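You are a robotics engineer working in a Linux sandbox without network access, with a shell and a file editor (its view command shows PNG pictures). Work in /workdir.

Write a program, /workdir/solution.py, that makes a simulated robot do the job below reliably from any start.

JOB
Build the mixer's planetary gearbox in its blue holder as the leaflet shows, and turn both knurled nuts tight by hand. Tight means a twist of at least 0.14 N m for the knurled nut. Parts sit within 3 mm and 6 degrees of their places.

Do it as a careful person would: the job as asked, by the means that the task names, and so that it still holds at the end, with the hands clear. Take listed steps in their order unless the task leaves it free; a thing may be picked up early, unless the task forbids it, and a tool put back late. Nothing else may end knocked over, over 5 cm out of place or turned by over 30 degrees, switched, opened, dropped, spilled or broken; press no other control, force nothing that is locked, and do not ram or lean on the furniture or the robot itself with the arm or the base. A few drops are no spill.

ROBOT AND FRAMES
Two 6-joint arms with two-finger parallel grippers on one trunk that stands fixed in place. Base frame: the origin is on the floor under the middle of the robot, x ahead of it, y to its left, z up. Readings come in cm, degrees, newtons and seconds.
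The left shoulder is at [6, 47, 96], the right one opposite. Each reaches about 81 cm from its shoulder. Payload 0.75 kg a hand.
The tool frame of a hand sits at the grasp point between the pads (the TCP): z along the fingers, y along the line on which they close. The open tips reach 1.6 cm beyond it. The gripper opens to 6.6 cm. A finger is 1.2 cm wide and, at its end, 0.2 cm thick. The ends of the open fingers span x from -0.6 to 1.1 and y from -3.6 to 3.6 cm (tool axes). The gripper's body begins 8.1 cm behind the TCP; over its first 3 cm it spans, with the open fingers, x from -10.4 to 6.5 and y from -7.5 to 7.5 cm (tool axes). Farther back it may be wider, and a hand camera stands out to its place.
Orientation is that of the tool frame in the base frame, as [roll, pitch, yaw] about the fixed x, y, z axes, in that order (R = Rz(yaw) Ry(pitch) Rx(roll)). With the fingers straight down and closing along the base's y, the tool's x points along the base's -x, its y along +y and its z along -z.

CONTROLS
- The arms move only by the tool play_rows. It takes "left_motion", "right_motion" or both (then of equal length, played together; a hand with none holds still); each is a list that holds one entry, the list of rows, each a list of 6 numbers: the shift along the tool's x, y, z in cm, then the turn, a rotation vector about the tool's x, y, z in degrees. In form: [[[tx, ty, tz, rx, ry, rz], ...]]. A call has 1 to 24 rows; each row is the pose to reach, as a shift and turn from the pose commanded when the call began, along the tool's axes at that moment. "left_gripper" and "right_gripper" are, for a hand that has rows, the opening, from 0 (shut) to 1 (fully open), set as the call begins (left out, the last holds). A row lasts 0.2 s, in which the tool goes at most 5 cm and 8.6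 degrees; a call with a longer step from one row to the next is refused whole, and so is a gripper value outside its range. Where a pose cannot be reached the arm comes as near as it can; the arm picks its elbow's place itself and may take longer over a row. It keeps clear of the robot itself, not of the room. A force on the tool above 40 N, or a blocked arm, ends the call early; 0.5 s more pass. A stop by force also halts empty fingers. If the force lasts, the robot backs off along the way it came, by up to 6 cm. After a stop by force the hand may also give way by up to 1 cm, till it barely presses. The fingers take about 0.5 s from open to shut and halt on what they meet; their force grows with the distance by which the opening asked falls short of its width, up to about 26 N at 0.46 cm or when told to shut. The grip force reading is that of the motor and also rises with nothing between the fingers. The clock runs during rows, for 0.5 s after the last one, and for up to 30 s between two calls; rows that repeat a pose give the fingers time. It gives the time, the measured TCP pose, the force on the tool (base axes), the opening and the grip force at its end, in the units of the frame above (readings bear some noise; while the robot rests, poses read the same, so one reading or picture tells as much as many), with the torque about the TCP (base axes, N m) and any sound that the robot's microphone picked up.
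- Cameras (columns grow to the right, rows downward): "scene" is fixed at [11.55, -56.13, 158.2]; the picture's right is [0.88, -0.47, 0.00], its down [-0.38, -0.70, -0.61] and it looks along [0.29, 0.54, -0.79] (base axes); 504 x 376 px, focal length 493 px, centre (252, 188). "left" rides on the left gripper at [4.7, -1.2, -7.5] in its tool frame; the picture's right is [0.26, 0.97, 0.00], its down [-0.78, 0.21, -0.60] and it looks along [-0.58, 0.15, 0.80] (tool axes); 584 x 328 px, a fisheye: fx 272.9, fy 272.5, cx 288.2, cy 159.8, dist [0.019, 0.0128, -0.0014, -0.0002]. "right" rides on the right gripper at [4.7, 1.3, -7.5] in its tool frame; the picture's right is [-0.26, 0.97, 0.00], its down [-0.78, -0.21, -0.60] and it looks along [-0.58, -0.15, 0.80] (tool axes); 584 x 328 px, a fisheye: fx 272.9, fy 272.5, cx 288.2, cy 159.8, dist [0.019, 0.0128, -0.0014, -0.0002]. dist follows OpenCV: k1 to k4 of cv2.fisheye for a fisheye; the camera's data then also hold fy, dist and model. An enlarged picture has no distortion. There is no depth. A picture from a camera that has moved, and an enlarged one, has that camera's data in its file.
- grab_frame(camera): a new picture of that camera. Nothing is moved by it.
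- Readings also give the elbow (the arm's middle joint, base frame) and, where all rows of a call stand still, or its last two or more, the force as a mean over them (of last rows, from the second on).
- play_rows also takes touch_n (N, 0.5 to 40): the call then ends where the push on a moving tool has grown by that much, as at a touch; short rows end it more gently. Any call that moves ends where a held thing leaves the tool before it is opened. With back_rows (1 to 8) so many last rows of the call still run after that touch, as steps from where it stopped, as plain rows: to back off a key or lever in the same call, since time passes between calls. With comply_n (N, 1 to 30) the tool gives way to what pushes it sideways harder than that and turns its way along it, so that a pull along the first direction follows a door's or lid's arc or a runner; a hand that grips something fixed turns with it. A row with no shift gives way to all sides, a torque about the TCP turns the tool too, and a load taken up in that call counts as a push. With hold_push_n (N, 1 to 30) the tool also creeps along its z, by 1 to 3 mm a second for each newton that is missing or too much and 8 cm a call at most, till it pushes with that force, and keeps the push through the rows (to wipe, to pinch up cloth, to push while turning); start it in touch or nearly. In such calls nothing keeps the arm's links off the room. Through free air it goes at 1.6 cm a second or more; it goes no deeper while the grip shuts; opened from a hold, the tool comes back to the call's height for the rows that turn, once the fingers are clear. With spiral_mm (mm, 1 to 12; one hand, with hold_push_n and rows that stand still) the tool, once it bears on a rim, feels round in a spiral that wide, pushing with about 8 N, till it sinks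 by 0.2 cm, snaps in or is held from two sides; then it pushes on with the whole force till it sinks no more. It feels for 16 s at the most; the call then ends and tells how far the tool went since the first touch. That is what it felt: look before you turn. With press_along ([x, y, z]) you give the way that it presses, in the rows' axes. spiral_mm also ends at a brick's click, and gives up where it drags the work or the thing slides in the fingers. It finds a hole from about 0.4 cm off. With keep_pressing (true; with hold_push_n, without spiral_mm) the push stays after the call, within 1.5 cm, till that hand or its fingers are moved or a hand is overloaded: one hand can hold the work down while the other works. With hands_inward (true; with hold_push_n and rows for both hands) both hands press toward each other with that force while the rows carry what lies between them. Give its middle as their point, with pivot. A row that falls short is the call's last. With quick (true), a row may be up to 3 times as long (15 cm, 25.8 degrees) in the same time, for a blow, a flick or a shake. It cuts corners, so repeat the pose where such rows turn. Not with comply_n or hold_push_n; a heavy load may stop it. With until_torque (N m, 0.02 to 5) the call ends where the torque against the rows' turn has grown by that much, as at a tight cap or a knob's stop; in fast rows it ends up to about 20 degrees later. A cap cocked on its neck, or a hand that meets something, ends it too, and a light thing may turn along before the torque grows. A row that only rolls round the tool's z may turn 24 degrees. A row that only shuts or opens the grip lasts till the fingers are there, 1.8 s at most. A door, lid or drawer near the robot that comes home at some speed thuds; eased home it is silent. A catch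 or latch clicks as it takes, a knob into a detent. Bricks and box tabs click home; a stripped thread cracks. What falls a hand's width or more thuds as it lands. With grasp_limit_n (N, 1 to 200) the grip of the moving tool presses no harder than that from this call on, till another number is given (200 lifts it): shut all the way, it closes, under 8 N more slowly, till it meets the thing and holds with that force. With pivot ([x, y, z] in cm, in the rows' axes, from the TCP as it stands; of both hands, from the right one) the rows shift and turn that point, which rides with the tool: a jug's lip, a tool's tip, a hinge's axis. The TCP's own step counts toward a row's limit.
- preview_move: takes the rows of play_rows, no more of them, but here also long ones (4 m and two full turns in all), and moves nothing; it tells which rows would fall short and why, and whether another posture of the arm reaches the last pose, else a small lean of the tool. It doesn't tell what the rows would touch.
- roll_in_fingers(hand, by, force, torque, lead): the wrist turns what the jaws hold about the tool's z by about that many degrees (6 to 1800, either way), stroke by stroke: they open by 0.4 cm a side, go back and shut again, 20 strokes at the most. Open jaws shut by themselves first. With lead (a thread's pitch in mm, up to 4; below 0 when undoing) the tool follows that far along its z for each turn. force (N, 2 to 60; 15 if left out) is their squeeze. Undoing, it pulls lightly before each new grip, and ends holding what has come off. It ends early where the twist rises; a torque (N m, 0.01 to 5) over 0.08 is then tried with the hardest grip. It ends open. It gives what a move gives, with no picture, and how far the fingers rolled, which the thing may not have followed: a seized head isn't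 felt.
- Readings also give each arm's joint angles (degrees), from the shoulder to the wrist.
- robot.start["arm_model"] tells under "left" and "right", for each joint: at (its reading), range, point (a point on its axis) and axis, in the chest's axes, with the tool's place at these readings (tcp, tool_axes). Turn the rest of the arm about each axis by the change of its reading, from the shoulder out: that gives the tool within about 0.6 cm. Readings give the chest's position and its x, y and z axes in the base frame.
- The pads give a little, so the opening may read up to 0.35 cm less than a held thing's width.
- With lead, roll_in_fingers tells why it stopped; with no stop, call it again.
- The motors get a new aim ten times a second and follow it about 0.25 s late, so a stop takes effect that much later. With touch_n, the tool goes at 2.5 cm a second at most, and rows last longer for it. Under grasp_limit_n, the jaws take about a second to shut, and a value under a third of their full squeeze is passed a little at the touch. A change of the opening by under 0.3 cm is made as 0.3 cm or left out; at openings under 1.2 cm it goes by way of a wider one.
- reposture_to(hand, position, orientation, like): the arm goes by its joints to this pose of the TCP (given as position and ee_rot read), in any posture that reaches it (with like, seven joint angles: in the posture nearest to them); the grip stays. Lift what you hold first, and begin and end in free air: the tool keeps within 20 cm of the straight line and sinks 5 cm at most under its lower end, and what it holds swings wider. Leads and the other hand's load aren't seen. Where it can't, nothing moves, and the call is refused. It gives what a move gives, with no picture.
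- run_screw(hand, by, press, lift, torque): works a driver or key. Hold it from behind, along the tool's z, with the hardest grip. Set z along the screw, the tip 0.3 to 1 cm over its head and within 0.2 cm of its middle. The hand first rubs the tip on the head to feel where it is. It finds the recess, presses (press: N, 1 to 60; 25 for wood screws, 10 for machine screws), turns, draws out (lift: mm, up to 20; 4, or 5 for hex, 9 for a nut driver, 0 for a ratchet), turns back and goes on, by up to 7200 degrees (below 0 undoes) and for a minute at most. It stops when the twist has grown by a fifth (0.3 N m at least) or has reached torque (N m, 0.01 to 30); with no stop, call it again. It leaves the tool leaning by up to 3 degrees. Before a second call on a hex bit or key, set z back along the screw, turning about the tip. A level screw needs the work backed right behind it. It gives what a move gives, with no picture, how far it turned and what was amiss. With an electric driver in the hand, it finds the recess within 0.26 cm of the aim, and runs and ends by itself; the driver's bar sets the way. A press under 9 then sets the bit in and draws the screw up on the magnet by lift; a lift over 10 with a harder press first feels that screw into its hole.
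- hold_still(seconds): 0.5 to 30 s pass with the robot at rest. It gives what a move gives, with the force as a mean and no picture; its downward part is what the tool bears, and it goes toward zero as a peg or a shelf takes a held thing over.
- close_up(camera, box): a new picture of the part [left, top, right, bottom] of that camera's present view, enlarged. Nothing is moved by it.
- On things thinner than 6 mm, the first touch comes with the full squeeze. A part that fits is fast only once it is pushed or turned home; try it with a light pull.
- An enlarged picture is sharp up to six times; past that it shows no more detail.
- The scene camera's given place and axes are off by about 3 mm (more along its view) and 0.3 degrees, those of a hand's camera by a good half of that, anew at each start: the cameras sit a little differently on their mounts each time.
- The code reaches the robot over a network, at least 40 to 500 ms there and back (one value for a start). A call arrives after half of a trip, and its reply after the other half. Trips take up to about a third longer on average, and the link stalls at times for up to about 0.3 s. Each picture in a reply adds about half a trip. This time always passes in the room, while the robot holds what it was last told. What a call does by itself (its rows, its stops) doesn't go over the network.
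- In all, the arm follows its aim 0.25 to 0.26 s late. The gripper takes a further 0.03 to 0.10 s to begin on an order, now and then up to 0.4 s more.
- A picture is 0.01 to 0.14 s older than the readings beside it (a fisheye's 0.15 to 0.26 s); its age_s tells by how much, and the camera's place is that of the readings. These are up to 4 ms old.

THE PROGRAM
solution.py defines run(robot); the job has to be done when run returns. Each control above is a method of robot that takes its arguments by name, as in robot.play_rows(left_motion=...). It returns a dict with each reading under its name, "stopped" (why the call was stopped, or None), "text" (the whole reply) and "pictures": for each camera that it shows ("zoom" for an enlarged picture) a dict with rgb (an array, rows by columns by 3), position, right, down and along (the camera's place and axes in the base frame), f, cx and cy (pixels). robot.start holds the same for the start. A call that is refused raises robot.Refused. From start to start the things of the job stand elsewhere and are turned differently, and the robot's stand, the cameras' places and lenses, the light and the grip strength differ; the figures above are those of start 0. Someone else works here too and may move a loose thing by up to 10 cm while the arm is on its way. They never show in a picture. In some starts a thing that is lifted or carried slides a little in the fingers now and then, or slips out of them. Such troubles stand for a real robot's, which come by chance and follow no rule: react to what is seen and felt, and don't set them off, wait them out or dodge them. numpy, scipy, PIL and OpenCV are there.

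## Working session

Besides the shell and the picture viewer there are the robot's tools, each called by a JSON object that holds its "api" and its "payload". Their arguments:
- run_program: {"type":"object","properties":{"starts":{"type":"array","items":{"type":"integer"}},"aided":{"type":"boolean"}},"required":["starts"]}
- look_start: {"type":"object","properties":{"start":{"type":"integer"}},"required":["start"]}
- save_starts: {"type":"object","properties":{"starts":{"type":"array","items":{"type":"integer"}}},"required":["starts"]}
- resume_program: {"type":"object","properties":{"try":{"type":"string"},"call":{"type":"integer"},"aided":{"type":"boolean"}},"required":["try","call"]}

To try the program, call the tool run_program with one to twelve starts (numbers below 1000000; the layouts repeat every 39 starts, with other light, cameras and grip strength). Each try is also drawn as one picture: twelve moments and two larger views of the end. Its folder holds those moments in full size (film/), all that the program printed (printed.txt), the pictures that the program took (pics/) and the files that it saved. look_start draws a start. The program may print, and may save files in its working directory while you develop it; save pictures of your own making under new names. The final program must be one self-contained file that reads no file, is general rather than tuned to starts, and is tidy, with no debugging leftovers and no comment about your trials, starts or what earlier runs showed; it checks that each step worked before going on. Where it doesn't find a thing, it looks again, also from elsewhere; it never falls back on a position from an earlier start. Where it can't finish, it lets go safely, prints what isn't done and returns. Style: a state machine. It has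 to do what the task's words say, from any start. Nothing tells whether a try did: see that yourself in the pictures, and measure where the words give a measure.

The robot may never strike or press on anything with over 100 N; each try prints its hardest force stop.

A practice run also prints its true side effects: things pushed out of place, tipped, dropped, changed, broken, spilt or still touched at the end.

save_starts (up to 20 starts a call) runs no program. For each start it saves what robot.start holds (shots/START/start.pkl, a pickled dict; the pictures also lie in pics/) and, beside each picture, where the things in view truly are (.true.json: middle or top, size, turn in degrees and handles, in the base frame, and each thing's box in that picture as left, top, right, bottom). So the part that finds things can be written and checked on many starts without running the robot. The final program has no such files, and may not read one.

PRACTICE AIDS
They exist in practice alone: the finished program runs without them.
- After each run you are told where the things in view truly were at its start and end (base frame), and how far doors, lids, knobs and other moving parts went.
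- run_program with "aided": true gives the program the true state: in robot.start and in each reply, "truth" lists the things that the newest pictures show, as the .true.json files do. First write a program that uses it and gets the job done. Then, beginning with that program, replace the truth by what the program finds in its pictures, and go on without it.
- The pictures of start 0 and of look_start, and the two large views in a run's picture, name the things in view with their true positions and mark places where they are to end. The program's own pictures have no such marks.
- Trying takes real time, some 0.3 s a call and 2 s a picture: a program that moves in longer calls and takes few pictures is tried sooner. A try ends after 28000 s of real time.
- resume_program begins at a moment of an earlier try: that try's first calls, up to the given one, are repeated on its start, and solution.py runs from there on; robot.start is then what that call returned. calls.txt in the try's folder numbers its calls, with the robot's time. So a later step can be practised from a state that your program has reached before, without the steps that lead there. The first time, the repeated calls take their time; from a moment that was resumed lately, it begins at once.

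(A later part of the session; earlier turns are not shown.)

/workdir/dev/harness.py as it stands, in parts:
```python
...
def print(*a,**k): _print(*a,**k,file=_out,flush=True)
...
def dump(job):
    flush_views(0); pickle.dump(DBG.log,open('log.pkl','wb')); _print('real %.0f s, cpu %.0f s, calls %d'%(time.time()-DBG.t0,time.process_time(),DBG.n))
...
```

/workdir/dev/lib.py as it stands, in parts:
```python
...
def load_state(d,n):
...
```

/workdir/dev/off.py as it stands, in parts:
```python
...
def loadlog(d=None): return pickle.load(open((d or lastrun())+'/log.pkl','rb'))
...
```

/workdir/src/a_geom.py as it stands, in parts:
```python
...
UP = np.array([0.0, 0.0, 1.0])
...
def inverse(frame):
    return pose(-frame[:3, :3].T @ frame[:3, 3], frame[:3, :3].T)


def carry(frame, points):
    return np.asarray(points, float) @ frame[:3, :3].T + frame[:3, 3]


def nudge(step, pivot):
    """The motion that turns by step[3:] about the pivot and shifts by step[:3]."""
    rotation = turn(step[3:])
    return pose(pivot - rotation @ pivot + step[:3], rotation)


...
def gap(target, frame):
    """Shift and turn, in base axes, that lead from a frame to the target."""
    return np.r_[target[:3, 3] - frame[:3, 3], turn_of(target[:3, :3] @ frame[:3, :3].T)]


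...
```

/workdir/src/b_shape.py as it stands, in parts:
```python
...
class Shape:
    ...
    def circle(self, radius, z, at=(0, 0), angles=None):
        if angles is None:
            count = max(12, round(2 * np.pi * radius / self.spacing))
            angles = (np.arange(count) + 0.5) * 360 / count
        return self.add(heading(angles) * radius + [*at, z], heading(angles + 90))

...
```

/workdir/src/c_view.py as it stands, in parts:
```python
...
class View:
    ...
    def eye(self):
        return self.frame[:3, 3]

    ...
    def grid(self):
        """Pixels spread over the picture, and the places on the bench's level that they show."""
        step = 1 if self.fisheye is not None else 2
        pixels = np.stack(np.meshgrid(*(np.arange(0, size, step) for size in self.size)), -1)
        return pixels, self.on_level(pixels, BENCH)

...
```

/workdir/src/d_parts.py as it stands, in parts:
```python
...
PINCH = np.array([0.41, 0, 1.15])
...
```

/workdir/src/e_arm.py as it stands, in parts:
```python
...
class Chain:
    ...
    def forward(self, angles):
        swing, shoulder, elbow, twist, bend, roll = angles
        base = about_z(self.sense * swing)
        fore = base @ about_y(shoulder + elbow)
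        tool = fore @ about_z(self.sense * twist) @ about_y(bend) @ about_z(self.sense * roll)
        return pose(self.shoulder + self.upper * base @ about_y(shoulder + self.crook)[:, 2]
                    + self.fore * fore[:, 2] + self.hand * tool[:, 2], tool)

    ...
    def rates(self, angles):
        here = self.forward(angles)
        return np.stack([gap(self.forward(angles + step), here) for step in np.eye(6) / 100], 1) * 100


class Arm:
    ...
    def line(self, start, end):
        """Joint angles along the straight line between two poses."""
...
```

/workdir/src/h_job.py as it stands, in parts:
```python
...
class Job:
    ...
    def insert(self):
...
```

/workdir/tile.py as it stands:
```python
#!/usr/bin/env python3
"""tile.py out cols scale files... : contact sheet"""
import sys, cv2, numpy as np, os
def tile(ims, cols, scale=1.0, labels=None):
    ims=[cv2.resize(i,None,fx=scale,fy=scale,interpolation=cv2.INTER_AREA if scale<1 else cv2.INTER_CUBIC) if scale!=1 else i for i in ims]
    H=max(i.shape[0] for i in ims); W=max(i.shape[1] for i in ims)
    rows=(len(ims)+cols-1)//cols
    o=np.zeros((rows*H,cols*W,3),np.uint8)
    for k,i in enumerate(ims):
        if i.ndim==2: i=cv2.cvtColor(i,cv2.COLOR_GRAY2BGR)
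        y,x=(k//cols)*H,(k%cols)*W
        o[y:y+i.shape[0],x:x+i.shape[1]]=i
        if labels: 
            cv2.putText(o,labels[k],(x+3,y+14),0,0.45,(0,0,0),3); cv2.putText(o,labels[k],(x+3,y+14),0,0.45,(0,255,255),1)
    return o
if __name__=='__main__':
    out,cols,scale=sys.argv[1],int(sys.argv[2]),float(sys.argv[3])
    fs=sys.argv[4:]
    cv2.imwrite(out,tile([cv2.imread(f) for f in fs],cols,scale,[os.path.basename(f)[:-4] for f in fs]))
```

```bash
cd /workdir; cat > /tmp/dr2.py <<'E'
exec(open('/workdir/dev/lib.py').read())
d,a,b=sys.argv[1],int(sys.argv[2]),int(sys.argv[3])
L=loadlog(d); R={l['n']:l for l in L if 'name' in l}
job=load_state(d,int(sorted(glob.glob(d+'/state_*'))[0][-8:-4])); ch={a.name:a.chain for a in job.arms}
for l in L:
    if 'drive' in l and a<=l['drive']<=b:
        r=R[l['drive']]['r']; n=l['arm']; c=ch[n]
        A=c.forward(l['aim']); T=c.forward(l['q']); A0=c.forward(l['q0']+l['lead0']); T0=c.forward(l['q0'])
        print(l['drive'],'t %.1f'%r['time_s'],'dA',gap(A,A0)[:3],'dT',gap(T,T0)[:3],'err',gap(A,T),'lead',l['lead'][[1,2,4]],'F',r[n+'_wrist_force'])
E
python3 /tmp/dr2.py runs/026_start5 224 248;python3 /tmp/dr2.py runs/026_start1 158 182; cat dev/off.py
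```

```text
225 t 477.4 dA [ 4.17 33.79  0.43] dT [ 4.43 33.56  1.17] err [ 0.23 -0.11  0.03  0.2  -0.21 -0.34] lead [-0.11  0.18 -0.37] F [-8.2, -8.7, -2.7]
227 t 479.5 dA [-0.05 -0.07 -1.08] dT [-0.11 -0.18 -1.06] err [ 0.21 -0.08  0.03  0.1  -0.22 -0.15] lead [-0.01 -0.01 -0.19] F [-7.1, -9.2, -0.8]
228 t 480.9 dA [0.11 0.16 0.54] dT [0.17 0.16 0.51] err [ 0.15 -0.08  0.06  0.41 -0.5  -0.31] lead [-0.56  1.07 -1.16] F [-9.5, -11.4, -1.9]
229 t 482.3 dA [0.02 0.08 0.15] dT [0.03 0.07 0.18] err [ 0.15 -0.07  0.02  0.54 -0.58 -0.36] lead [-0.7   1.42 -1.52] F [-9.0, -10.7, -1.6]
230 t 483.6 dA [0.01 0.04 0.04] dT [ 0.19  0.08 -0.29] err [-0.04 -0.11  0.35  0.23 -0.1  -0.11] lead [-0.77  0.84 -0.31] F [3.7, 5.3, 0.0]
231 t 485.1 dA [-0.12 -0.    0.21] dT [-0.26 -0.28 -0.01] err [ 0.1   0.16  0.57  0.83 -0.5  -0.05] lead [-0.67  0.33 -0.61] F [-4.0, -4.8, -2.0]
232 t 486.5 dA [0.04 0.18 0.24] dT [0.14 0.26 0.47] err [ 0.    0.08  0.35  0.36 -0.5   0.05] lead [-0.58  0.54 -0.56] F [2.9, 3.0, 0.1]
233 t 487.8 dA [-0.11 -0.1  -0.85] dT [ 0.02  0.01 -0.02] err [-0.13 -0.03 -0.48 -0.25  0.01  0.17] lead [ 0.14  0.63 -0.56] F [-1.1, -1.7, 0.8]
234 t 489.2 dA [-0.04 -0.01 -0.1 ] dT [ 0.02  0.03 -0.17] err [-0.19 -0.07 -0.41 -0.43  0.23  0.22] lead [ 0.16  0.41 -0.08] F [1.9, 2.6, 1.2]
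235 t 490.6 dA [-0.06 -0.03  0.01] dT [-0.13 -0.22 -0.44] err [-0.12  0.12  0.04  0.24 -0.08  0.12] lead [-0.21  0.36 -0.38] F [-5.6, -6.2, -1.3]
236 t 491.9 dA [0.03 0.14 0.35] dT [-0.06  0.13  0.27] err [-0.04  0.13  0.13  0.28 -0.27  0.25] lead [-0.2   0.2  -0.38] F [-7.9, -10.2, -1.7]
237 t 493.3 dA [0.07 0.06 0.15] dT [0.02 0.08 0.22] err [ 0.01  0.11  0.06  0.32 -0.31  0.29] lead [-0.18  0.32 -0.56] F [-9.8, -11.4, -1.5]
238 t 494.6 dA [ 0.01 -0.03 -0.28] dT [ 0.01  0.01 -0.03] err [ 0.01  0.07 -0.2   0.1  -0.24  0.3 ] lead [ 0.07  0.27 -0.56] F [-5.2, -6.0, -0.5]
239 t 496.0 dA [0.04 0.   0.04] dT [-0.01 -0.   -0.05] err [ 0.06  0.07 -0.11  0.19 -0.38  0.32] lead [-0.03  0.32 -0.66] F [-5.0, -6.7, 0.0]
240 t 497.3 dA [0.05 0.01 0.05] dT [ 0.1   0.02 -0.2 ] err [ 0.01  0.06  0.14  0.25 -0.33  0.08] lead [-0.32  0.4  -0.48] F [-5.2, -5.4, -1.0]
241 t 498.7 dA [-0.    0.01  0.18] dT [-0.   -0.03 -0.01] err [ 0.01  0.1   0.34  0.3  -0.28  0.03] lead [-0.35  0.08 -0.14] F [-7.0, -8.4, -1.7]
242 t 500.1 dA [-0.01  0.03  0.19] dT [-0.05 -0.01 -0.03] err [ 0.05  0.13  0.56  0.35 -0.36 -0.04] lead [-0.37 -0.29  0.15] F [-5.4, -6.6, -2.2]
243 t 501.4 dA [0.03 0.03 0.22] dT [0.05 0.03 0.36] err [ 0.03  0.14  0.42  0.39 -0.38 -0.05] lead [-0.38  0.   -0.18] F [-7.8, -9.0, -2.2]
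244 t 502.8 dA [-0.06 -0.05 -0.52] dT [-0.02 -0.02 -0.1 ] err [-0.01  0.11 -0.    0.4  -0.27 -0.01] lead [-0.27  0.6  -0.81] F [-9.0, -11.1, -2.0]
245 t 504.2 dA [0.02 0.05 0.07] dT [ 0.01  0.01 -0.  ] err [-0.    0.14  0.07  0.49 -0.33 -0.04] lead [-0.32  0.57 -0.85] F [-6.2, -8.8, -0.4]
246 t 505.5 dA [0.01 0.04 0.06] dT [0.02 0.03 0.05] err [-0.01  0.15  0.07  0.47 -0.36  0.04] lead [-0.31  0.54 -0.83] F [-9.0, -12.1, -1.4]
248 t 510.4 dA [ 0.33 -0.16  6.3 ] dT [ 0.23 -0.11  4.65] err [ 0.09  0.1   1.72  1.39 -1.42 -0.24] lead [-2.2   1.22 -1.01] F [1.3, 1.3, -3.9]
159 t 284.8 dA [ 0.2  -0.2  -3.37] dT [ 0.14 -0.24 -3.62] err [ 0.09  0.12 -0.21  0.31 -0.31 -0.32] lead [ 0.21  0.05 -0.69] F [-8.1, -7.4, 1.3]
161 t 286.2 dA [-0.03  0.1  -0.52] dT [ 0.13 -0.04 -0.65] err [-0.08  0.08 -0.08  0.43 -0.05 -0.1 ] lead [-0.23  0.67 -0.76] F [-2.1, -1.3, 1.9]
162 t 287.1 dA [0.06 0.22 0.46] dT [0.06 0.12 0.15] err [-0.08  0.18  0.23  0.55 -0.01  0.31] lead [-0.41  0.4  -0.4 ] F [-6.9, -6.5, 0.8]
163 t 288.1 dA [-0.02  0.11  0.25] dT [-0.11  0.07  0.07] err [ 0.01  0.22  0.41  0.55 -0.18  0.01] lead [-0.4   0.05 -0.16] F [-3.1, -2.5, -1.6]
164 t 289.1 dA [0.05 0.06 0.21] dT [0.09 0.1  0.45] err [-0.03  0.18  0.17  0.6  -0.21  0.17] lead [-0.4   0.54 -0.71] F [-8.5, -7.9, 0.5]
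165 t 290.1 dA [-0.15 -0.13 -0.75] dT [-0.03  0.01 -0.36] err [-0.15  0.04 -0.22  0.39 -0.05  0.26] lead [-0.36  1.2  -1.15] F [-9.2, -9.2, 1.6]
166 t 291.0 dA [0.01 0.   0.14] dT [0. 0. 0.] err [-0.13  0.04 -0.08  0.32  0.01  0.32] lead [-0.36  0.91 -0.78] F [-6.7, -7.4, 1.4]
167 t 292.0 dA [0.01 0.   0.14] dT [0.06 0.05 0.18] err [-0.18 -0.   -0.13  0.24  0.06  0.28] lead [-0.44  1.15 -0.84] F [-10.0, -8.8, 1.5]
168 t 293.0 dA [-0.03 -0.03  0.01] dT [ 0.01  0.01 -0.  ] err [-0.22 -0.04 -0.12  0.14  0.15  0.03] lead [-0.48  1.19 -0.7 ] F [2.7, 2.9, 1.3]
169 t 294.0 dA [-0.03 -0.04  0.01] dT [-0.03 -0.03 -0.08] err [-0.22 -0.05 -0.03  0.12  0.3   0.04] lead [-0.45  0.94 -0.37] F [3.5, 3.9, 2.1]
170 t 294.9 dA [-0.01 -0.02  0.06] dT [-0.08 -0.03  0.05] err [-0.15 -0.03 -0.02  0.2   0.02  0.13] lead [-0.55  1.14 -0.73] F [-5.4, -6.7, 0.9]
171 t 295.9 dA [0.04 0.01 0.04] dT [-0.    0.01 -0.  ] err [-0.11 -0.04  0.02  0.24 -0.03  0.15] lead [-0.57  1.12 -0.75] F [-5.9, -5.1, 1.9]
172 t 296.9 dA [ 0.04 -0.    0.04] dT [ 0.   -0.01 -0.01] err [-0.08 -0.03  0.06  0.27 -0.08  0.16] lead [-0.56  1.01 -0.71] F [-3.1, -3.8, -0.1]
173 t 298.0 dA [0.04 0.01 0.04] dT [-0.02 -0.01  0.02] err [-0.02 -0.01  0.09  0.35 -0.22  0.08] lead [-0.56  1.   -0.84] F [1.4, 2.5, 0.9]
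174 t 298.9 dA [0.05 0.01 0.05] dT [ 0.02  0.03 -0.08] err [ 0.01 -0.03  0.22  0.24 -0.14  0.06] lead [-0.52  0.63 -0.38] F [1.3, 1.7, 0.1]
175 t 299.9 dA [-0.13 -0.17 -0.97] dT [-0.03 -0.13 -0.4 ] err [-0.08 -0.07 -0.35 -0.05  0.1  -0.03] lead [ 0.1   0.5  -0.48] F [-4.4, -4.4, 1.9]
176 t 301.0 dA [0.06 0.07 0.11] dT [ 0.09  0.06 -0.05] err [-0.11 -0.06 -0.19  0.1  -0.03 -0.01] lead [-0.3   0.99 -0.78] F [-9.6, -7.5, 1.4]
177 t 301.9 dA [0.01 0.04 0.09] dT [ 0.01 -0.01 -0.01] err [-0.11 -0.   -0.09  0.21 -0.1  -0.01] lead [-0.41  1.03 -0.83] F [-8.4, -8.8, 1.6]
178 t 302.9 dA [0.01 0.05 0.1 ] dT [0.02 0.01 0.07] err [-0.12  0.04 -0.06  0.3  -0.05 -0.  ] lead [-0.42  0.99 -0.82] F [-9.2, -9.5, 1.7]
179 t 303.9 dA [-0.01  0.04  0.05] dT [-0.07  0.08 -0.01] err [-0.06  0.   -0.01  0.26 -0.17 -0.03] lead [-0.47  0.98 -0.82] F [-5.5, -4.9, 1.1]
180 t 304.9 dA [ 0.04 -0.    0.06] dT [ 0.01 -0.   -0.01] err [-0.04 -0.    0.06  0.27 -0.19 -0.01] lead [-0.5   0.92 -0.75] F [-4.9, -4.7, 1.8]
181 t 305.8 dA [ 0.03 -0.    0.06] dT [-0.01 -0.   -0.01] err [ 0.   -0.01  0.13  0.27 -0.2   0.  ] lead [-0.48  0.75 -0.59] F [-1.1, -0.2, 0.5]
182 t 306.8 dA [ 0.04 -0.    0.07] dT [0.08 0.05 0.15] err [-0.04 -0.06  0.05  0.27 -0.21  0.02] lead [-0.66  1.26 -0.94] F [-9.3, -8.0, 0.8]
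import sys; sys.path.insert(0,'/workdir'); sys.path.insert(0,'/workdir/dev')
from base import *
from tile import tile
import json, glob
def ortho(c,z,x0,x1,y0,y1,res):
    xs=np.arange(x1,x0,-res); ys=np.arange(y1,y0,-res)
    P=np.stack(np.broadcast_arrays(xs[:,None],ys[None,:],np.full((1,1),z)),-1)
    uv=project(c,P).astype(np.float32)-0.5
    return cv2.remap(c['rgb'],uv[...,0],uv[...,1],cv2.INTER_LINEAR)
def start(s): return pickle.load(open(f'/workdir/shots/{s}/start.pkl','rb'))
def truth(s):
    seen={}
    for c in ('scene','left','right'):
        for x in json.load(open(f'/workdir/shots/{s}/pics/000_{c}.true.json'))['things']: seen.setdefault((x['name'],tuple(x['centre'])),x)
    return list(seen.values())
def wr(n,im): cv2.imwrite('/workdir/v/'+n,im[...,::-1])
def lastrun(k=1): return sorted(glob.glob('/workdir/runs/*'),key=lambda d:int(d.split('/')[-1].split('_')[0]))[-k]
def loadlog(d=None): return pickle.load(open((d or lastrun())+'/log.pkl','rb'))
def planeview(c,O,U,V,u0,u1,v0,v1,res,grid=1.0,gamma=1.0):
    us=np.arange(u0,u1,res); vs=np.arange(v1,v0,-res)
    P=np.asarray(O)+us[None,:,None]*np.asarray(U)+vs[:,None,None]*np.asarray(V)
    uv=project(c,P).astype(np.float32)-0.5
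    im=cv2.remap(c['rgb'],uv[...,0],uv[...,1],cv2.INTER_CUBIC)
    im=(255*(im/255.)**gamma).astype(np.uint8)
    if grid:
        o=im.copy()
        for u in np.arange(np.ceil(u0/grid),u1/grid)*grid:
            x=int(round((u-u0)/res)); cv2.line(o,(x,0),(x,len(vs)),(255,0,0) if abs(u)<1e-6 else (0,0,255),1); cv2.putText(im,'%g'%round(u,2),(x+1,12),0,.4,(255,255,0))
        for v in np.arange(np.ceil(v0/grid),v1/grid)*grid:
            y=int(round((v1-v)/res)); cv2.line(o,(0,y),(len(us),y),(255,0,0) if abs(v)<1e-6 else (0,0,255),1); cv2.putText(im,'%g'%round(v,2),(0,y-1),0,.4,(255,255,0))
        im=cv2.addWeighted(im,.7,o,.3,0)
    return im
def pics(L): return {l['tag']:(list(l['r']['pictures'].values())[0],l['state']) for l in L if l['r']['pictures']}
def spose(st,h): return np.array(st[h+'_position']),rpy(st[h+'_ee_rot'])
```

```bash
cd /workdir; cat > /tmp/ib.py <<'E'
exec(open('/workdir/dev/lib.py').read())
rows=[]
for d in sorted(glob.glob('runs/026_*')):
    L=loadlog(d); R={l['n']:l for l in L if 'name' in l}
    job=load_state(d,int(sorted(glob.glob(d+'/state_*'))[0][-8:-4])); ch={a.name:a.chain for a in job.arms}
    prev={}
    for l in L:
        if 'drive' in l and l['drive'] in R:
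            r=R[l['drive']]['r']; n=l['arm']; c=ch[n]
            A=c.forward(l['aim']); T=c.forward(l['q']); A0=c.forward(l['q0']+l['lead0']); T0=c.forward(l['q0'])
            J=c.rates(l['q']); Ji=np.linalg.inv(J)
            W=1/np.array([.15,.85,.15,.15,.1,.2])
            M=np.vstack([Ji[:,:3]*W[:,None],np.eye(3)/.5]); y=np.r_[(np.array([0,-.95,0,0,0,0])-l['lead'])*W,0,0,0]
            b=np.linalg.lstsq(M,y,rcond=None)[0]
            row=dict(d=d,n=l['drive'],arm=n,b=b,err=gap(A,T),err0=gap(A0,T0),dA=gap(A,A0),dT=gap(T,T0),F=np.array(r[n+'_wrist_force']),t=r['time_s'],rows=l['n'],lead=l['lead'],lead0=l['lead0'],dq=l['q']-l['q0'],daim=l['aim']-l['q0']-l['lead0'],q=l['q'],Ji=Ji,prev=prev.get(n))
            rows.append(row); prev[n]={k:v for k,v in row.items() if k!='prev'}
pickle.dump(rows,open('/tmp/rows.pkl','wb'))
import matplotlib; matplotlib.use('Agg'); import matplotlib.pyplot as plt
S=[r for r in rows if r['rows']==2 and r['prev'] and r['prev']['n']==r['n']-1]
print(len(rows),len(S))
f,a=plt.subplots(2,3,figsize=(15,9)); a=a.ravel()
g=lambda fn:np.array([fn(r) for r in S])
db=g(lambda r:r['b'][2]-r['prev']['b'][2])
for ax,(x,y,t) in zip(a,[(g(lambda r:r['err'][2]),db,'db vs err'),(g(lambda r:r['err0'][2]),db,'db vs err0'),(g(lambda r:r['lead'][1]),g(lambda r:r['b'][2]),'b vs lead2'),(g(lambda r:r['prev']['b'][2]),g(lambda r:r['b'][2]),'b vs b0'),(g(lambda r:r['dq'][1]),db,'db vs dq2'),(g(lambda r:r['dA'][2]),db,'db vs dA')]):
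    ax.plot(x,y,'.',ms=2); ax.set_title(t); ax.grid()
plt.tight_layout(); plt.savefig('v/a.png',dpi=80)
E
python3 /tmp/ib.py
```

```text
Traceback (most recent call last):
  File "/tmp/ib.py", line 18, in <module>
    import matplotlib; matplotlib.use('Agg'); import matplotlib.pyplot as plt
    ^^^^^^^^^^^^^^^^^
ModuleNotFoundError: No module named 'matplotlib'
```

```bash
cd /workdir; cat > dev/plot.py <<'E'
import numpy as np, cv2
def scatter(items,cols=3,w=420,h=320,out='/workdir/v/a.png'):
    ims=[]
    for x,y,t,*c in items:
        x,y=np.asarray(x,float),np.asarray(y,float); im=np.full((h,w,3),255,np.uint8)
        (x0,x1),(y0,y1)=np.percentile(x,[.3,99.7]),np.percentile(y,[.3,99.7]); x1+=1e-6;y1+=1e-6
        fx=lambda v:(40+(v-x0)/(x1-x0)*(w-50)); fy=lambda v:(h-20-(v-y0)/(y1-y0)*(h-40))
        for lo,hi,ax in((x0,x1,0),(y0,y1,1)):
            s=10**np.floor(np.log10((hi-lo)/3)); s*=1 if (hi-lo)/s<9 else 2 if (hi-lo)/s<18 else 5
            for v in np.arange(np.ceil(lo/s),hi/s)*s:
                col=(120,)*3 if abs(v)<1e-9 else (220,)*3
                if ax==0: cv2.line(im,(int(fx(v)),20),(int(fx(v)),h-20),col); cv2.putText(im,'%g'%round(v,4),(int(fx(v))-10,h-5),0,.35,(0,0,0))
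                else: cv2.line(im,(40,int(fy(v))),(w-10,int(fy(v))),col); cv2.putText(im,'%g'%round(v,4),(2,int(fy(v))+4),0,.35,(0,0,0))
        for i,(a,b) in enumerate(zip(fx(x),fy(y))): cv2.circle(im,(int(a),int(b)),1,[(200,0,0),(0,0,220),(0,160,0),(0,0,0)][int(c[0][i]) if c else 0],-1)
        cv2.putText(im,t,(50,14),0,.5,(0,0,0)); ims.append(im)
    while len(ims)%cols: ims.append(np.full((h,w,3),255,np.uint8))
    cv2.imwrite(out,np.vstack([np.hstack(ims[i:i+cols]) for i in range(0,len(ims),cols)]))
E
cat > /tmp/ib2.py <<'E'
import pickle,sys; sys.path.insert(0,'/workdir/dev'); from plot import *
rows=pickle.load(open('/tmp/rows.pkl','rb'))
S=[r for r in rows if r['rows']==2 and r['prev'] and r['prev']['n']==r['n']-1]
print(len(rows),len(S))
g=lambda fn:np.array([fn(r) for r in S])
db=g(lambda r:r['b'][2]-r['prev']['b'][2]); c=g(lambda r:r['F'][2]>3.5)
scatter([(g(lambda r:r['err'][2]),db,'db vs err',c),(g(lambda r:r['err0'][2]),db,'db vs err0',c),(g(lambda r:r['lead'][1]),g(lambda r:r['b'][2]),'b vs lead2',c),(g(lambda r:r['prev']['b'][2]),g(lambda r:r['b'][2]),'b vs b0',c),(g(lambda r:r['dq'][1]),db,'db vs dq2',c),(g(lambda r:r['dA'][2]),db,'db vs dA',c)])
E
python3 /tmp/ib2.py
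```

```text
3247 1795
```

View /workdir/v/a.png

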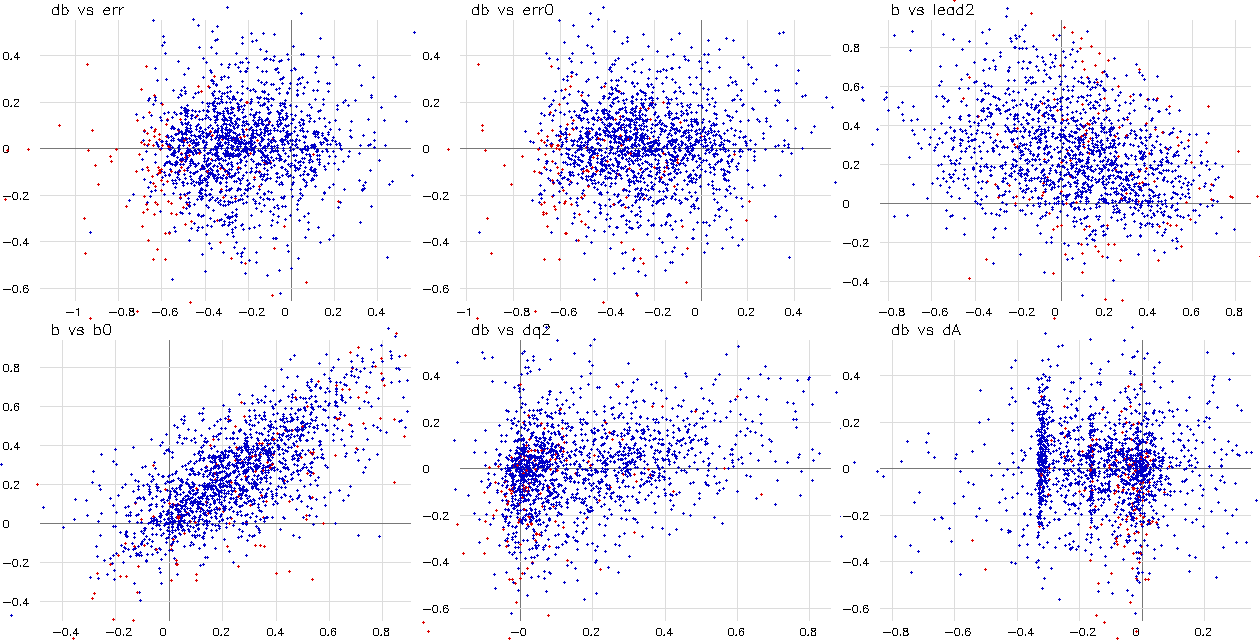

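```bash
cd /workdir; ls runs/026_start5 | grep -v dbg_ | head -40; grep -n "def settle" -A12 runs/026_start5/solution.py
```

```text
calls.txt
film
film.png
log.pkl
notes.txt
pics
printed.txt
solution.py
state_0088.pkl
state_0171.pkl
state_0208.pkl
state_0319.pkl
state_0359.pkl
state_0396.pkl
state_0432.pkl
state_0461.pkl
state_0518.pkl
state_0554.pkl
state_0594.pkl
state_0627.pkl
state_0726.pkl
state_0781.pkl
state_0814.pkl
state_0861.pkl
state_0904.pkl
870:    def settle(self, target, point=PINCH, within=0.08, under=0.3):
871-        """Bring a point of the tool to where it lies in the target pose, or at most so far under."""
872-        for tried in range(20):
873-            miss, slack = self.miss(target, point), max(1, tried / 8)
874-            if (length(miss[:2]) < within * slack and -0.1 < miss[2] / slack < under
875-                    and length(miss[3:]) < 1.2 * slack):
876-                return
877-            miss[2] = max(miss[2], -0.4)
878-            self.approach(miss, point)
879-        raise Trouble("the arm does not get to its place")
880-
881-    def relax(self):
882-        """Take the downward push off the tool."""
```

```bash
cd /workdir; cat > /tmp/x.py <<'E'
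exec(open('/workdir/dev/lib.py').read())
d='runs/026_start5'; L=loadlog(d); job=load_state(d,208); A={a.name:a for a in job.arms}
D=[l for l in L if 'drive' in l and 225<=l['drive']<=246]; arm=A[D[0]['arm']]; print(arm.name,D[0]['q'],D[0]['lag'])
T0=arm.chain.forward(D[0]['q']+arm.offsets); foot=carry(T0,PINCH)-UP*4.4; pt=carry(inverse(T0),foot)
tg=nudge(np.array([.05,.04,-.35,1.35,-.22,.06]),foot)@T0
for l in D:
    T=arm.chain.forward(l['q']+arm.offsets); print(l['drive'],np.r_[carry(tg,pt)-carry(T,pt),gap(tg,T)[3:]],l['aim']-l['q0']-l['lead0'],l['play'])
E
python3 /tmp/x.py; sed -n 100,115p runs/026_start5/notes.txt
```

```text
right [ 49.61  50.36  49.94   4.03  65.15 154.43] [-0.11 -1.05 -0.23 -1.14 -0.35  0.46]
225 [ 0.05  0.04 -0.35  1.35 -0.22  0.06] [ 33.79  40.36 -71.23 -13.7   25.65  46.13] [0.3 1.7 0.  0.  0.2 0.4]
227 [ 0.13  0.19  0.74  1.92 -0.79  0.26] [ 0.    1.18 -0.31 -0.01  0.    0.02] [0.3 1.7 0.  0.  0.2 0.4]
228 [-0.02  0.04  0.23  1.98 -0.91  0.13] [ 0.01  0.   -0.99  0.    0.69  0.1 ] [0.3 1.7 0.  0.  0.2 0.4]
229 [-0.05 -0.03  0.05  1.98 -0.91  0.13] [ 0.03  0.   -0.26  0.    0.1   0.09] [0.3 1.7 0.  0.  0.2 0.4]
230 [-0.29 -0.14  0.34  1.61 -0.4   0.43] [ 0.02  0.01 -0.08  0.    0.    0.07] [0.3 1.7 0.  0.  0.2 0.4]
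231 [ 0.03  0.22  0.35  2.47 -1.05  0.43] [ 0.07  0.   -0.46  0.    0.82  0.08] [0.3 1.7 0.  0.  0.2 0.4]
232 [-0.13 -0.12 -0.12  1.7  -0.83  0.53] [ 0.08  0.   -0.41  0.    0.03  0.08] [0.3 1.7 0.  0.  0.2 0.4]
233 [-0.16 -0.13 -0.1   1.7  -0.83  0.63] [0.02 0.79 0.   0.   0.01 0.  ] [0.3 1.7 0.  0.  0.2 0.4]
234 [-0.19 -0.16  0.07  1.63 -0.7   0.66] [0.03 0.09 0.   0.   0.06 0.  ] [0.3 1.7 0.  0.  0.2 0.4]
235 [-0.01  0.13  0.51  2.44 -1.14  0.5 ] [ 0.02  0.   -0.06  0.    0.25  0.  ] [0.3 1.7 0.  0.  0.2 0.4]
236 [ 0.05 -0.01  0.24  2.32 -1.21  0.58] [ 0.06  0.   -0.65  0.    0.44  0.04] [0.3 1.7 0.  0.  0.2 0.4]
237 [ 0.02 -0.09  0.02  2.25 -1.09  0.6 ] [ 0.    0.   -0.26 -0.05  0.08  0.  ] [0.3 1.7 0.  0.  0.2 0.4]
238 [ 0.01 -0.1   0.05  2.25 -1.09  0.6 ] [ 0.    0.32 -0.1  -0.09  0.    0.  ] [0.3 1.7 0.  0.  0.2 0.4]
239 [ 0.02 -0.09  0.1   2.35 -1.11  0.61] [ 0.    0.   -0.07 -0.09  0.    0.  ] [0.3 1.7 0.  0.  0.2 0.4]
240 [-0.09 -0.11  0.3   2.4  -0.93  0.36] [ 0.    0.   -0.09 -0.1   0.    0.  ] [0.3 1.7 0.  0.  0.2 0.4]
241 [-0.09 -0.07  0.31  2.5  -0.95  0.36] [ 0.    0.   -0.37  0.    0.45  0.08] [0.3 1.7 0.  0.  0.2 0.4]
242 [-0.03 -0.05  0.34  2.56 -1.07  0.33] [ 0.02  0.   -0.38  0.    0.41  0.09] [0.3 1.7 0.  0.  0.2 0.4]
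243 [-0.08 -0.08 -0.02  2.56 -1.07  0.33] [ 0.    0.   -0.41 -0.    0.37  0.04] [0.3 1.7 0.  0.  0.2 0.4]
244 [-0.04 -0.02  0.08  2.92 -1.28  0.41] [ 0.01  0.5  -0.03  0.    0.    0.05] [0.3 1.7 0.  0.  0.2 0.4]
245 [-0.05 -0.03  0.08  2.92 -1.28  0.41] [ 0.01  0.   -0.11  0.    0.    0.04] [0.3 1.7 0.  0.  0.2 0.4]
246 [-0.07 -0.07  0.03  2.83 -1.25  0.51] [ 0.02  0.   -0.1   0.    0.    0.04] [0.3 1.7 0.  0.  0.2 0.4]
203: grip 0.80 [-0.    0.01 -0.02  0.11  0.06 -0.  ]
203: seen [ 0.01 -0.03 -0.52 -0.04 -0.41 -0.03] over entry -0.38
   truth [45.1, 0.5, 79.1] [78.6, 79.6] yaw 67.0 tilt 1
208: gearbox 0.78 1169 [0.   0.02 0.03 0.02 0.01 0.07]
208: placed 0.83 [ 0.    0.01 -0.04 -0.05 -0.06  0.  ]
   TRUTH [45.1, 0.5, 78.6] [78.1, 79.0] tilt 0 seat z 78.10 
208: == output carrier right -15 30 250 0.30
212: locate output carrier 0.89 [ 0.2   0.18 -0.01  0.01 -0.31  0.  ] steel
215: locate output carrier 0.87 [-0.04 -0.02 -0.04 -0.14  0.31  0.02] steel
221: opening 4.22 [-0.12  0.04 -0.15  0.05  0.29  0.71]
224: grip 0.85 [-0.1  -0.11 -0.01  0.32  0.68 -0.11]
226: gearbox 0.72 228 [ 0.02  0.04 -0.08  0.24  0.01 -0.28]
226: grip 0.77 [-0.03 -0.01 -0.   -0.01  0.28 -0.02]
226: seen [ 0.05  0.04 -5.15  1.35 -0.22  0.06] over entry 0.95
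insert: the arm does not get to its place
252: grip 0.76 [-0.01  0.01  0.    0.07  0.11 -0.02]
```

```bash
cd /workdir; for s in 0 3 14; do echo == $s; cat runs/026_start$s/printed.txt | head -5; grep -n -E "^(pick|insert|check|choose|set_down|recover|search|Not)|BAD" runs/026_start$s/notes.txt | cut -c1-160; done; grep -h "down " runs/026_start{1,2}/notes.txt | cut -c1-330
```

```text
== 0
built 8
real 1828 s, cpu 369 s, calls 957
474:pick: the black planet carrier is not where it was
543:pick: the black planet carrier is not where it was
610:pick: the black planet carrier is not where it was
680:pick: the black planet carrier is not where it was
748:pick: the black planet carrier is not where it was
822:pick: the black planet carrier is not where it was
823:Not done: black planet carrier, bronze planet, bronze planet, bronze planet, short bronze ring gear, motor pinion, end cover, small bearing, knurled nut, kn
== 3
built 8
real 1423 s, cpu 312 s, calls 729
386:pick: the black planet carrier is not where it was
428:pick: the black planet carrier is not where it was
531:pick: the black planet carrier is not where it was
628:pick: the black planet carrier is not where it was
669:pick: the black planet carrier is not where it was
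711:pick: the black planet carrier is not where it was
712:Not done: black planet carrier, bronze planet, bronze planet, bronze planet, short bronze ring gear, motor pinion, end cover, small bearing, knurled nut, kn
== 14
built 8
real 1216 s, cpu 161 s, calls 566
258:pick: the black planet carrier is not where it was
295:pick: the black planet carrier is not where it was
330:pick: the black planet carrier is not where it was
367:pick: the black planet carrier is not where it was
405:pick: the black planet carrier is not where it was
440:pick: the black planet carrier is not where it was
441:Not done: black planet carrier, bronze planet, bronze planet, bronze planet, short bronze ring gear, motor pinion, end cover, small bearing, knurled nut, kn
231: set down 1.17/2 0.98/1 0.89/3 0.70/2 0.63/3 0.47/3 0.21/2 0.12/3 -0.06/2 -0.10/10
268: down 0.65/0.18/0 0.39/0.14/-0 -0.01/0.23/0 -0.00/0.06/-0 -0.21/0.10/0 -0.37/0.08/2 -0.65/0.18/2 -1.11/0.16/0 -1.20/0.16/2 left -0.00
321: down 0.30/0.13/0 0.36/0.13/1 0.16/0.12/1 0.14/0.12/2 0.03/0.13/-0 -0.03/0.09/1 -0.06/0.09/1 -0.06/0.07/0 -0.08/0.09/-0 -0.08/0.14/1 -0.16/0.07/0 -0.20/0.08/3 -0.19/0.14/4 -0.27/0.18/7 -0.26/0.15/1 -0.26/0.07/4 -0.26/0.05/4 -0.26/0.05/4 -0.26/0.05/6 -0.26/0.05/5 -0.26/0.05/4 -0.26/0.05/4 -0.26/0.08/6 -0.27/0.10/9 left 0.13
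376: down 0.56/0.11/0 0.38/0.24/-1 0.07/0.22/-0 0.10/0.17/1 -0.05/0.03/-1 -0.31/0.12/-1 -0.61/0.14/-0 -0.89/0.22/-0 -1.37/0.22/-1 -1.63/0.12/1 -1.90/0.11/3 -1.92/0.11/1 -1.95/0.16/4 -1.95/0.15/2 -2.02/0.13/4 -2.04/0.12/4 -2.12/0.12/3 -2.13/0.11/4 -2.15/0.09/4 -2.20/0.05/2 -2.78/0.18/2 -3.03/0.17/3 -3.46/0.18/2 -3.65/0.12/2 -3.88
414: down -0.06/0.13/0 -0.13/0.10/2 -0.15/0.11/1 -0.17/0.11/0 -0.17/0.13/3 -0.17/0.13/2 -0.28/0.17/6 -0.29/0.17/5 -0.71/0.13/1 left -0.26
450: down 0.40/0.16/0 0.17/0.09/-0 -0.03/0.13/-0 -0.03/0.08/1 -0.04/0.04/2 -0.28/0.13/-0 -0.48/0.14/0 left -0.03
501: down 0.53/0.13/0 0.32/0.17/0 -0.09/0.14/0 -0.13/0.10/-0 -0.14/0.10/1 -0.35/0.10/-2 -0.38/0.10/-1 -0.60/0.08/-1 left -0.15
540: down 0.66/0.20/0 0.27/0.18/-2 0.01/0.22/-2 -0.10/0.21/-2 -0.09/0.12/-2 -0.13/0.11/-2 -0.12/0.10/-1 -0.14/0.20/-1 -0.15/0.18/0 -0.25/0.11/-1 -0.37/0.12/-1 -0.53/0.06/-1 left -0.08
588: down 0.45/0.27/0 0.07/0.10/2 -0.08/0.05/1 -0.21/0.01/0 -0.58/0.14/1 -0.99/0.19/0 -1.10/0.12/1 -1.71/0.09/1 -1.95/0.05/2 -2.18/0.08/3 -2.52/0.01/2 -3.13/0.07/1 -3.63/0.08/0 -4.12/0.05/2 -4.37/0.04/3 -4.68/0.07/2 -4.82/0.09/3 -4.83/0.07/3 -4.84/0.06/3 -4.87/0.08/4 left 0.03
634: down 0.54/0.10/0 0.35/0.07/0 -0.23/0.23/-1 -0.64/0.21/-1 -0.82/0.15/-2 -1.14/0.04/4 left -0.19
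671: down 0.38/0.17/0 0.30/0.21/-1 0.25/0.22/0 0.14/0.06/1 0.05/0.07/0 -0.26/0.08/-1 -0.65/0.15/-0 left -0.12
710: down 0.84/0.18/0 0.63/0.06/3 0.62/0.02/4 0.19/0.03/0 0.13/0.11/2 0.04/0.01/1 -0.14/0.05/1 -0.17/0.05/0 -0.35/0.12/4 -0.35/0.13/5 -0.36/0.13/5 -0.39/0.19/6 left 0.14
753: down 0.55/0.09/0 0.27/0.05/1 0.19/0.07/1 0.02/0.04/1 -0.11/0.07/1 -0.46/0.07/1 -0.48/0.07/0 left 0.05
802: down 0.68/0.08/0 0.38/0.02/2 0.34/0.18/2 -0.12/0.10/-1 -0.12/0.09/2 -0.13/0.07/5 -0.12/0.08/6 -0.12/0.09/6 -0.16/0.05/1 -0.65/0.14/0 -0.94/0.14/-0 -1.36/0.10/1 -1.71/0.11/2 -2.06/0.05/1 -2.47/0.02/2 -2.66/0.07/2 -2.73/0.06/3 -2.74/0.09/4 -2.76/0.10/4 -2.77/0.06/2 left 0.13
838: down 0.63/0.07/0 0.05/0.08/1 -0.01/0.06/2 -0.29/0.11/1 -0.39/0.08/3 -0.62/0.07/1 -0.86/0.12/2 left 0.04
884: down 0.84/0.16/0 0.61/0.04/-2 0.43/0.10/1 0.03/0.08/-1 -0.01/0.04/1 -0.54/0.05/-1 -0.97/0.12/1 -1.20/0.17/1 -1.70/0.02/0 -1.94/0.00/0 -2.38/0.03/0 -2.40/0.03/1 -2.65/0.13/2 -2.66/0.15/4 -2.79/0.11/4 -2.79/0.10/4 -2.83/0.12/7 left 0.02
963: down 0.61/0.14/0 0.42/0.18/-0 0.10/0.18/0 0.11/0.10/1 0.11/0.05/0 0.11/0.05/1 -0.11/0.01/0 -0.11/0.00/1 -0.10/0.11/4 -0.10/0.11/3 -0.12/0.21/8 -0.13/0.04/5 -0.12/0.11/2 -0.13/0.12/3 -0.13/0.04/4 -0.13/0.04/5 -0.13/0.04/6 -0.13/0.17/3 -0.13/0.17/6 -0.14/0.10/6 -0.16/0.06/8 -0.12/0.26/4 -0.14/0.07/6 -0.14/0.03/6 -0.13/0.03/5 
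214: down 0.65/0.06/0 0.44/0.04/1 0.22/0.04/0 -0.25/0.17/-1 -0.35/0.08/2 -0.84/0.08/-1 -1.02/0.08/0 -1.20/0.02/3 left 0.00
254: down 0.42/0.05/0 0.24/0.06/-1 0.22/0.05/1 0.14/0.10/1 -0.05/0.05/0 -0.15/0.03/1 -0.30/0.06/3 -0.31/0.02/3 -0.31/0.02/3 -0.29/0.04/5 left 0.11
304: down 0.58/0.09/0 -0.17/0.06/-2 -0.76/0.04/-0 -1.27/0.13/-2 -1.94/0.18/-1 -2.52/0.22/0 -3.25/0.30/-1 -3.89/0.22/2 left 0.01
345: down 0.50/0.04/0 0.17/0.08/-1 -0.01/0.12/-0 -0.04/0.09/-0 -0.05/0.04/1 -0.08/0.06/-0 -0.21/0.11/1 -0.61/0.05/0 left -0.16
380: down 0.52/0.16/0 0.27/0.03/1 0.22/0.16/3 0.09/0.11/0 -0.19/0.04/1 -0.22/0.05/1 -0.61/0.07/0 left -0.16
412: down 0.67/0.08/0 0.21/0.12/-1 0.23/0.05/-0 -0.00/0.03/0 -0.04/0.05/-0 -0.26/0.06/-0 -0.41/0.04/1 left 0.04
449: down 0.56/0.21/0 0.09/0.09/1 0.09/0.23/-0 -0.08/0.10/1 -0.09/0.10/0 -0.25/0.08/0 -0.30/0.09/1 -0.53/0.12/0 left -0.08
488: set down 1.29/1 1.08/2 0.86/1 0.80/2 0.64/2 0.34/1 0.25/3 0.26/5
537: down 0.63/0.03/0 0.33/0.11/-0 0.21/0.10/1 0.06/0.11/-0 0.00/0.08/-0 0.01/0.06/1 -0.01/0.06/0 -0.13/0.05/3 -0.17/0.05/2 -0.61/0.08/-0 -0.92/0.09/1 -1.09/0.09/2 -1.38/0.09/2 -1.77/0.07/0 -2.49/0.03/2 -2.51/0.01/2 -2.62/0.05/2 -3.13/0.05/2 -3.58/0.05/2 -3.89/0.04/2 -4.14/0.02/2 -4.42/0.02/2 -4.90/0.03/3 left -0.00
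581: down 0.20/0.18/0 0.14/0.13/-0 0.07/0.01/2 0.04/0.01/2 0.03/0.10/2 -0.09/0.13/2 -0.11/0.04/1 -0.15/0.06/2 -0.42/0.02/2 -0.92/0.04/2 left 0.03
628: down 0.38/0.10/0 0.03/0.11/1 -0.09/0.05/2 -0.09/0.10/2 -0.14/0.00/0 -0.32/0.05/3 -0.44/0.06/1 -0.54/0.03/2 left -0.01
673: down 0.64/0.18/0 0.39/0.10/1 0.02/0.14/2 -0.02/0.09/2 0.02/0.14/1 -0.00/0.13/1 -0.11/0.09/1 -0.15/0.07/1 -0.43/0.14/1 -0.68/0.17/0 left -0.15
714: down 0.59/0.15/0 0.42/0.09/1 0.20/0.03/1 0.19/0.03/1 -0.04/0.05/0 -0.30/0.06/-0 -0.44/0.02/1 -0.54/0.01/-1 left -0.01
783: down 0.53/0.05/0 0.27/0.03/-2 0.09/0.04/-1 -0.30/0.09/-2 -0.55/0.04/0 -1.00/0.07/-2 -1.19/0.03/1 -1.81/0.10/-0 -2.10/0.11/-0 -2.36/0.04/1 -2.52/0.09/2 -2.83/0.11/2 -2.84/0.12/2 left 0.06
821: down 0.45/0.16/0 0.27/0.09/-1 -0.14/0.01/-0 -0.16/0.02/2 -0.49/0.02/1 -0.87/0.02/0 left 0.03
869: down 0.59/0.07/0 0.36/0.02/-0 0.11/0.10/1 0.06/0.10/-0 0.09/0.12/-1 0.08/0.13/2 0.04/0.10/-0 -0.16/0.04/-0 -0.32/0.09/1 -0.46/0.09/2 -1.09/0.18/0 -1.45/0.12/0 -1.75/0.09/2 -2.10/0.03/0 -2.40/0.05/0 -2.75/0.05/1 -2.75/0.05/2 -2.76/0.06/3 -2.76/0.05/4 -2.76/0.07/4 -2.79/0.08/4 left 0.06
944: set down 1.28/2 1.00/3 0.84/3 0.81/3 0.82/2 0.55/2 0.36/2 0.07/2 -0.02/2 -0.04/7
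988: down 0.63/0.04/0 0.46/0.10/0 0.27/0.11/0 0.13/0.14/2 0.04/0.06/0 0.05/0.05/2 -0.07/0.05/1 -0.14/0.11/3 -0.42/0.10/1 -0.61/0.07/2 -0.96/0.13/1 -1.29/0.09/2 -1.30/0.07/3 -1.31/0.02/2 -1.31/0.06/5 -1.32/0.08/6 -1.32/0.08/6 left 0.08
```

```bash
cd /workdir; python3 - <<'E'
import re,glob,collections,numpy as np
D=collections.defaultdict(list)
for f in sorted(glob.glob('runs/02[56]_*/notes.txt')):
    k=None
    for l in open(f):
        m=re.match(r'\d+: == (.*) (left|right)',l)
        if m: k=m.group(1)
        m=re.match(r'\d+: placed (\S+) \[(.*)\]',l)
        if m: D[k].append([float(m.group(1))]+[float(x) for x in m.group(2).split()])
np.set_printoptions(precision=2,suppress=True,linewidth=200)
for k,v in D.items():
    v=np.array(v); print('%-24s n=%d match %.2f..%.2f lat max %.2f'%(k,len(v),v[:,0].min(),v[:,0].max(),np.hypot(v[:,1],v[:,2]).max()),'dz',np.sort(v[:,3])[[0,1,len(v)//2,-2,-1]],'yaw %.1f'%abs(v[:,6]).max())
E
grep -h "gearbox" runs/026_start{1,2,5}/notes.txt | awk '{print $3}' | sort -n | awk '{a[NR]=$1} END{print a[1],a[2],a[5],a[int(NR/2)],a[NR]}'; grep -n -v "^[0-9]*: *ident" runs/033_start1/notes.txt | cut -c1-420 | tail -30
```

```text
housing                  n=8 match 0.74..0.84 lat max 0.03 dz [-0.08 -0.03 -0.    0.01  0.02] yaw 0.6
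large bearing            n=7 match 0.79..0.87 lat max 0.02 dz [-0.04 -0.03  0.03  0.03  0.05] yaw 0.0
output carrier           n=7 match 0.80..0.86 lat max 0.05 dz [-0.   -0.    0.02  0.03  0.04] yaw 0.1
steel planet             n=25 match 0.20..0.94 lat max 0.17 dz [-0.33 -0.3  -0.2   0.27  0.54] yaw 20.7
tall black ring gear     n=6 match 0.77..0.81 lat max 0.06 dz [-0.02  0.01  0.01  0.04  0.08] yaw 0.1
black planet carrier     n=3 match 0.71..0.74 lat max 0.05 dz [-0.01  0.01  0.01  0.01  0.05] yaw 0.2
bronze planet            n=9 match 0.70..0.91 lat max 0.05 dz [-0.22 -0.17 -0.13 -0.07  0.06] yaw 22.2
short bronze ring gear   n=3 match 0.80..0.82 lat max 0.04 dz [-0.02  0.01  0.01  0.01  0.05] yaw 0.3
motor pinion             n=3 match 0.69..0.90 lat max 0.11 dz [-0.1  -0.05 -0.05 -0.05  0.22] yaw 2.1
end cover                n=3 match 0.79..0.82 lat max 0.02 dz [0.   0.02 0.02 0.02 0.03] yaw 0.2
small bearing            n=3 match 0.71..0.80 lat max 0.07 dz [-0.22 -0.21 -0.21 -0.21  0.18] yaw 0.0
0.34 0.39 0.45 0.67 0.82
17:     truth [45.2, -0.8, 84.2] [83.2, 85.2] yaw 4.0 tilt 2 {}
18:      cover [45.1, -4.2, 83.3] 88.0 2
19:     truth [45.0, -7.9, 84.7] [83.7, 85.6] yaw -169.0 tilt 0 {}
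20:     truth [45.2, -1.1, 84.3] [83.3, 85.2] yaw 4.0 tilt 0 {}
21:      cover [45.0, -4.5, 83.3] 89.0 0
22:1211: gearbox 0.71 1712 [-0.12 -0.43 -0.14  1.55 -0.16  0.6 ]
23:1214: gearbox 0.68 1468 [ 0.03 -0.02 -0.02  0.02 -0.06  0.03]
24:     truth [45.0, -7.9, 84.7] [83.7, 85.6] yaw -169.0 tilt 0 {}
25:     truth [45.2, -1.1, 84.3] [83.3, 85.2] yaw 4.0 tilt 0 {}
26:      cover [45.0, -4.5, 83.3] 89.0 0
27:1227: !! roll_in_fingers ['fingers rolled: 204.0', 'strokes: 6', 'stopped: the arm has no room for the strokes']
28:1227: {'stopped': 'the arm has no room for the strokes', 'time_s': 1794.2, 'right_position': [45.2, -8.85, 85.95], 'right_ee_rot': [-175.5, 2.1, 76.2], 'right_wrist_force': [-3.2, -2.5, 0.7], 'right_wrist_torque': [0.18, -0.08, 0.02], 'right_opening': 1.93, 'right_finger_force': 12.7, 'right_joint angles': [43.3, 49.2, 0.0, 50.8, 2.7, 84.1, 146.8], 'right_elbow': [25.42, -28.81, 111.11], 'fingers rolled': 204.0, '
29:     truth [45.0, -7.9, 84.6] [83.7, 85.6] yaw -11.0 tilt 0 {}
30:     truth [45.2, -1.2, 84.3] [83.3, 85.2] yaw 3.0 tilt 0 {}
31:      cover [45.1, -4.5, 83.3] 88.0 0
32:1229: !! roll_in_fingers ['fingers rolled: 113.0', 'strokes: 3', 'stopped: the grip shut on nothing']
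33:1229: {'stopped': 'the grip shut on nothing', 'time_s': 1839.0, 'right_position': [46.66, -10.16, 85.83], 'right_ee_rot': [-176.2, -1.9, 130.6], 'right_wrist_force': [0.0, -0.1, -1.4], 'right_mean force': [0.19, -0.35, -0.14], 'right_wrist_torque': [0.1, -0.09, -0.03], 'right_opening': 0.0, 'right_finger_force': 6.9, 'right_joint angles': [41.5, 49.3, 0.0, 50.8, 2.0, 83.6, 90.5], 'right_elbow': [26.0, -29.41, 111.
34:     truth [45.0, -7.9, 84.6] [83.6, 85.5] yaw -138.0 tilt 0 {}
35:     truth [45.2, -1.1, 84.3] [83.3, 85.2] yaw 3.0 tilt 0 {}
36:      cover [45.1, -4.5, 83.3] 87.0 0
37:1231: !! roll_in_fingers ['fingers rolled: 0.0', 'strokes: 0', 'stopped: the jaws are shut, and hold nothing']
38:1231: {'stopped': 'the jaws are shut, and hold nothing', 'time_s': 1841.1, 'right_position': [46.66, -10.16, 85.83], 'right_ee_rot': [-176.2, -1.9, 130.6], 'right_wrist_force': [0.7, 0.0, -0.5], 'right_mean force': [-0.11, -0.21, -0.19], 'right_wrist_torque': [0.1, -0.03, -0.02], 'right_opening': 0.0, 'right_finger_force': 6.4, 'right_joint angles': [41.5, 49.3, 0.0, 50.8, 2.0, 83.6, 90.5], 'right_elbow': [26.0, -
39:     truth [45.0, -7.9, 84.6] [83.6, 85.5] yaw -138.0 tilt 0 {}
40:     truth [45.2, -1.1, 84.3] [83.3, 85.2] yaw 3.0 tilt 0 {}
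41:      cover [45.1, -4.5, 83.3] 87.0 0
42:1233: !! roll_in_fingers ['fingers rolled: 0.0', 'strokes: 0', 'stopped: the jaws are shut, and hold nothing']
43:1233: {'stopped': 'the jaws are shut, and hold nothing', 'time_s': 1843.3, 'right_position': [46.65, -10.17, 85.83], 'right_ee_rot': [-176.2, -1.9, 130.6], 'right_wrist_force': [0.2, -0.5, 0.3], 'right_mean force': [0.32, -0.2, -0.07], 'right_wrist_torque': [0.09, -0.05, 0.03], 'right_opening': 0.0, 'right_finger_force': 6.6, 'right_joint angles': [41.5, 49.3, 0.0, 50.8, 2.0, 83.6, 90.5], 'right_elbow': [26.0, -29
44:     truth [45.0, -7.9, 84.6] [83.6, 85.5] yaw -138.0 tilt 0 {}
45:     truth [45.2, -1.1, 84.3] [83.3, 85.2] yaw 3.0 tilt 0 {}
46:      cover [45.1, -4.5, 83.3] 87.0 0
```

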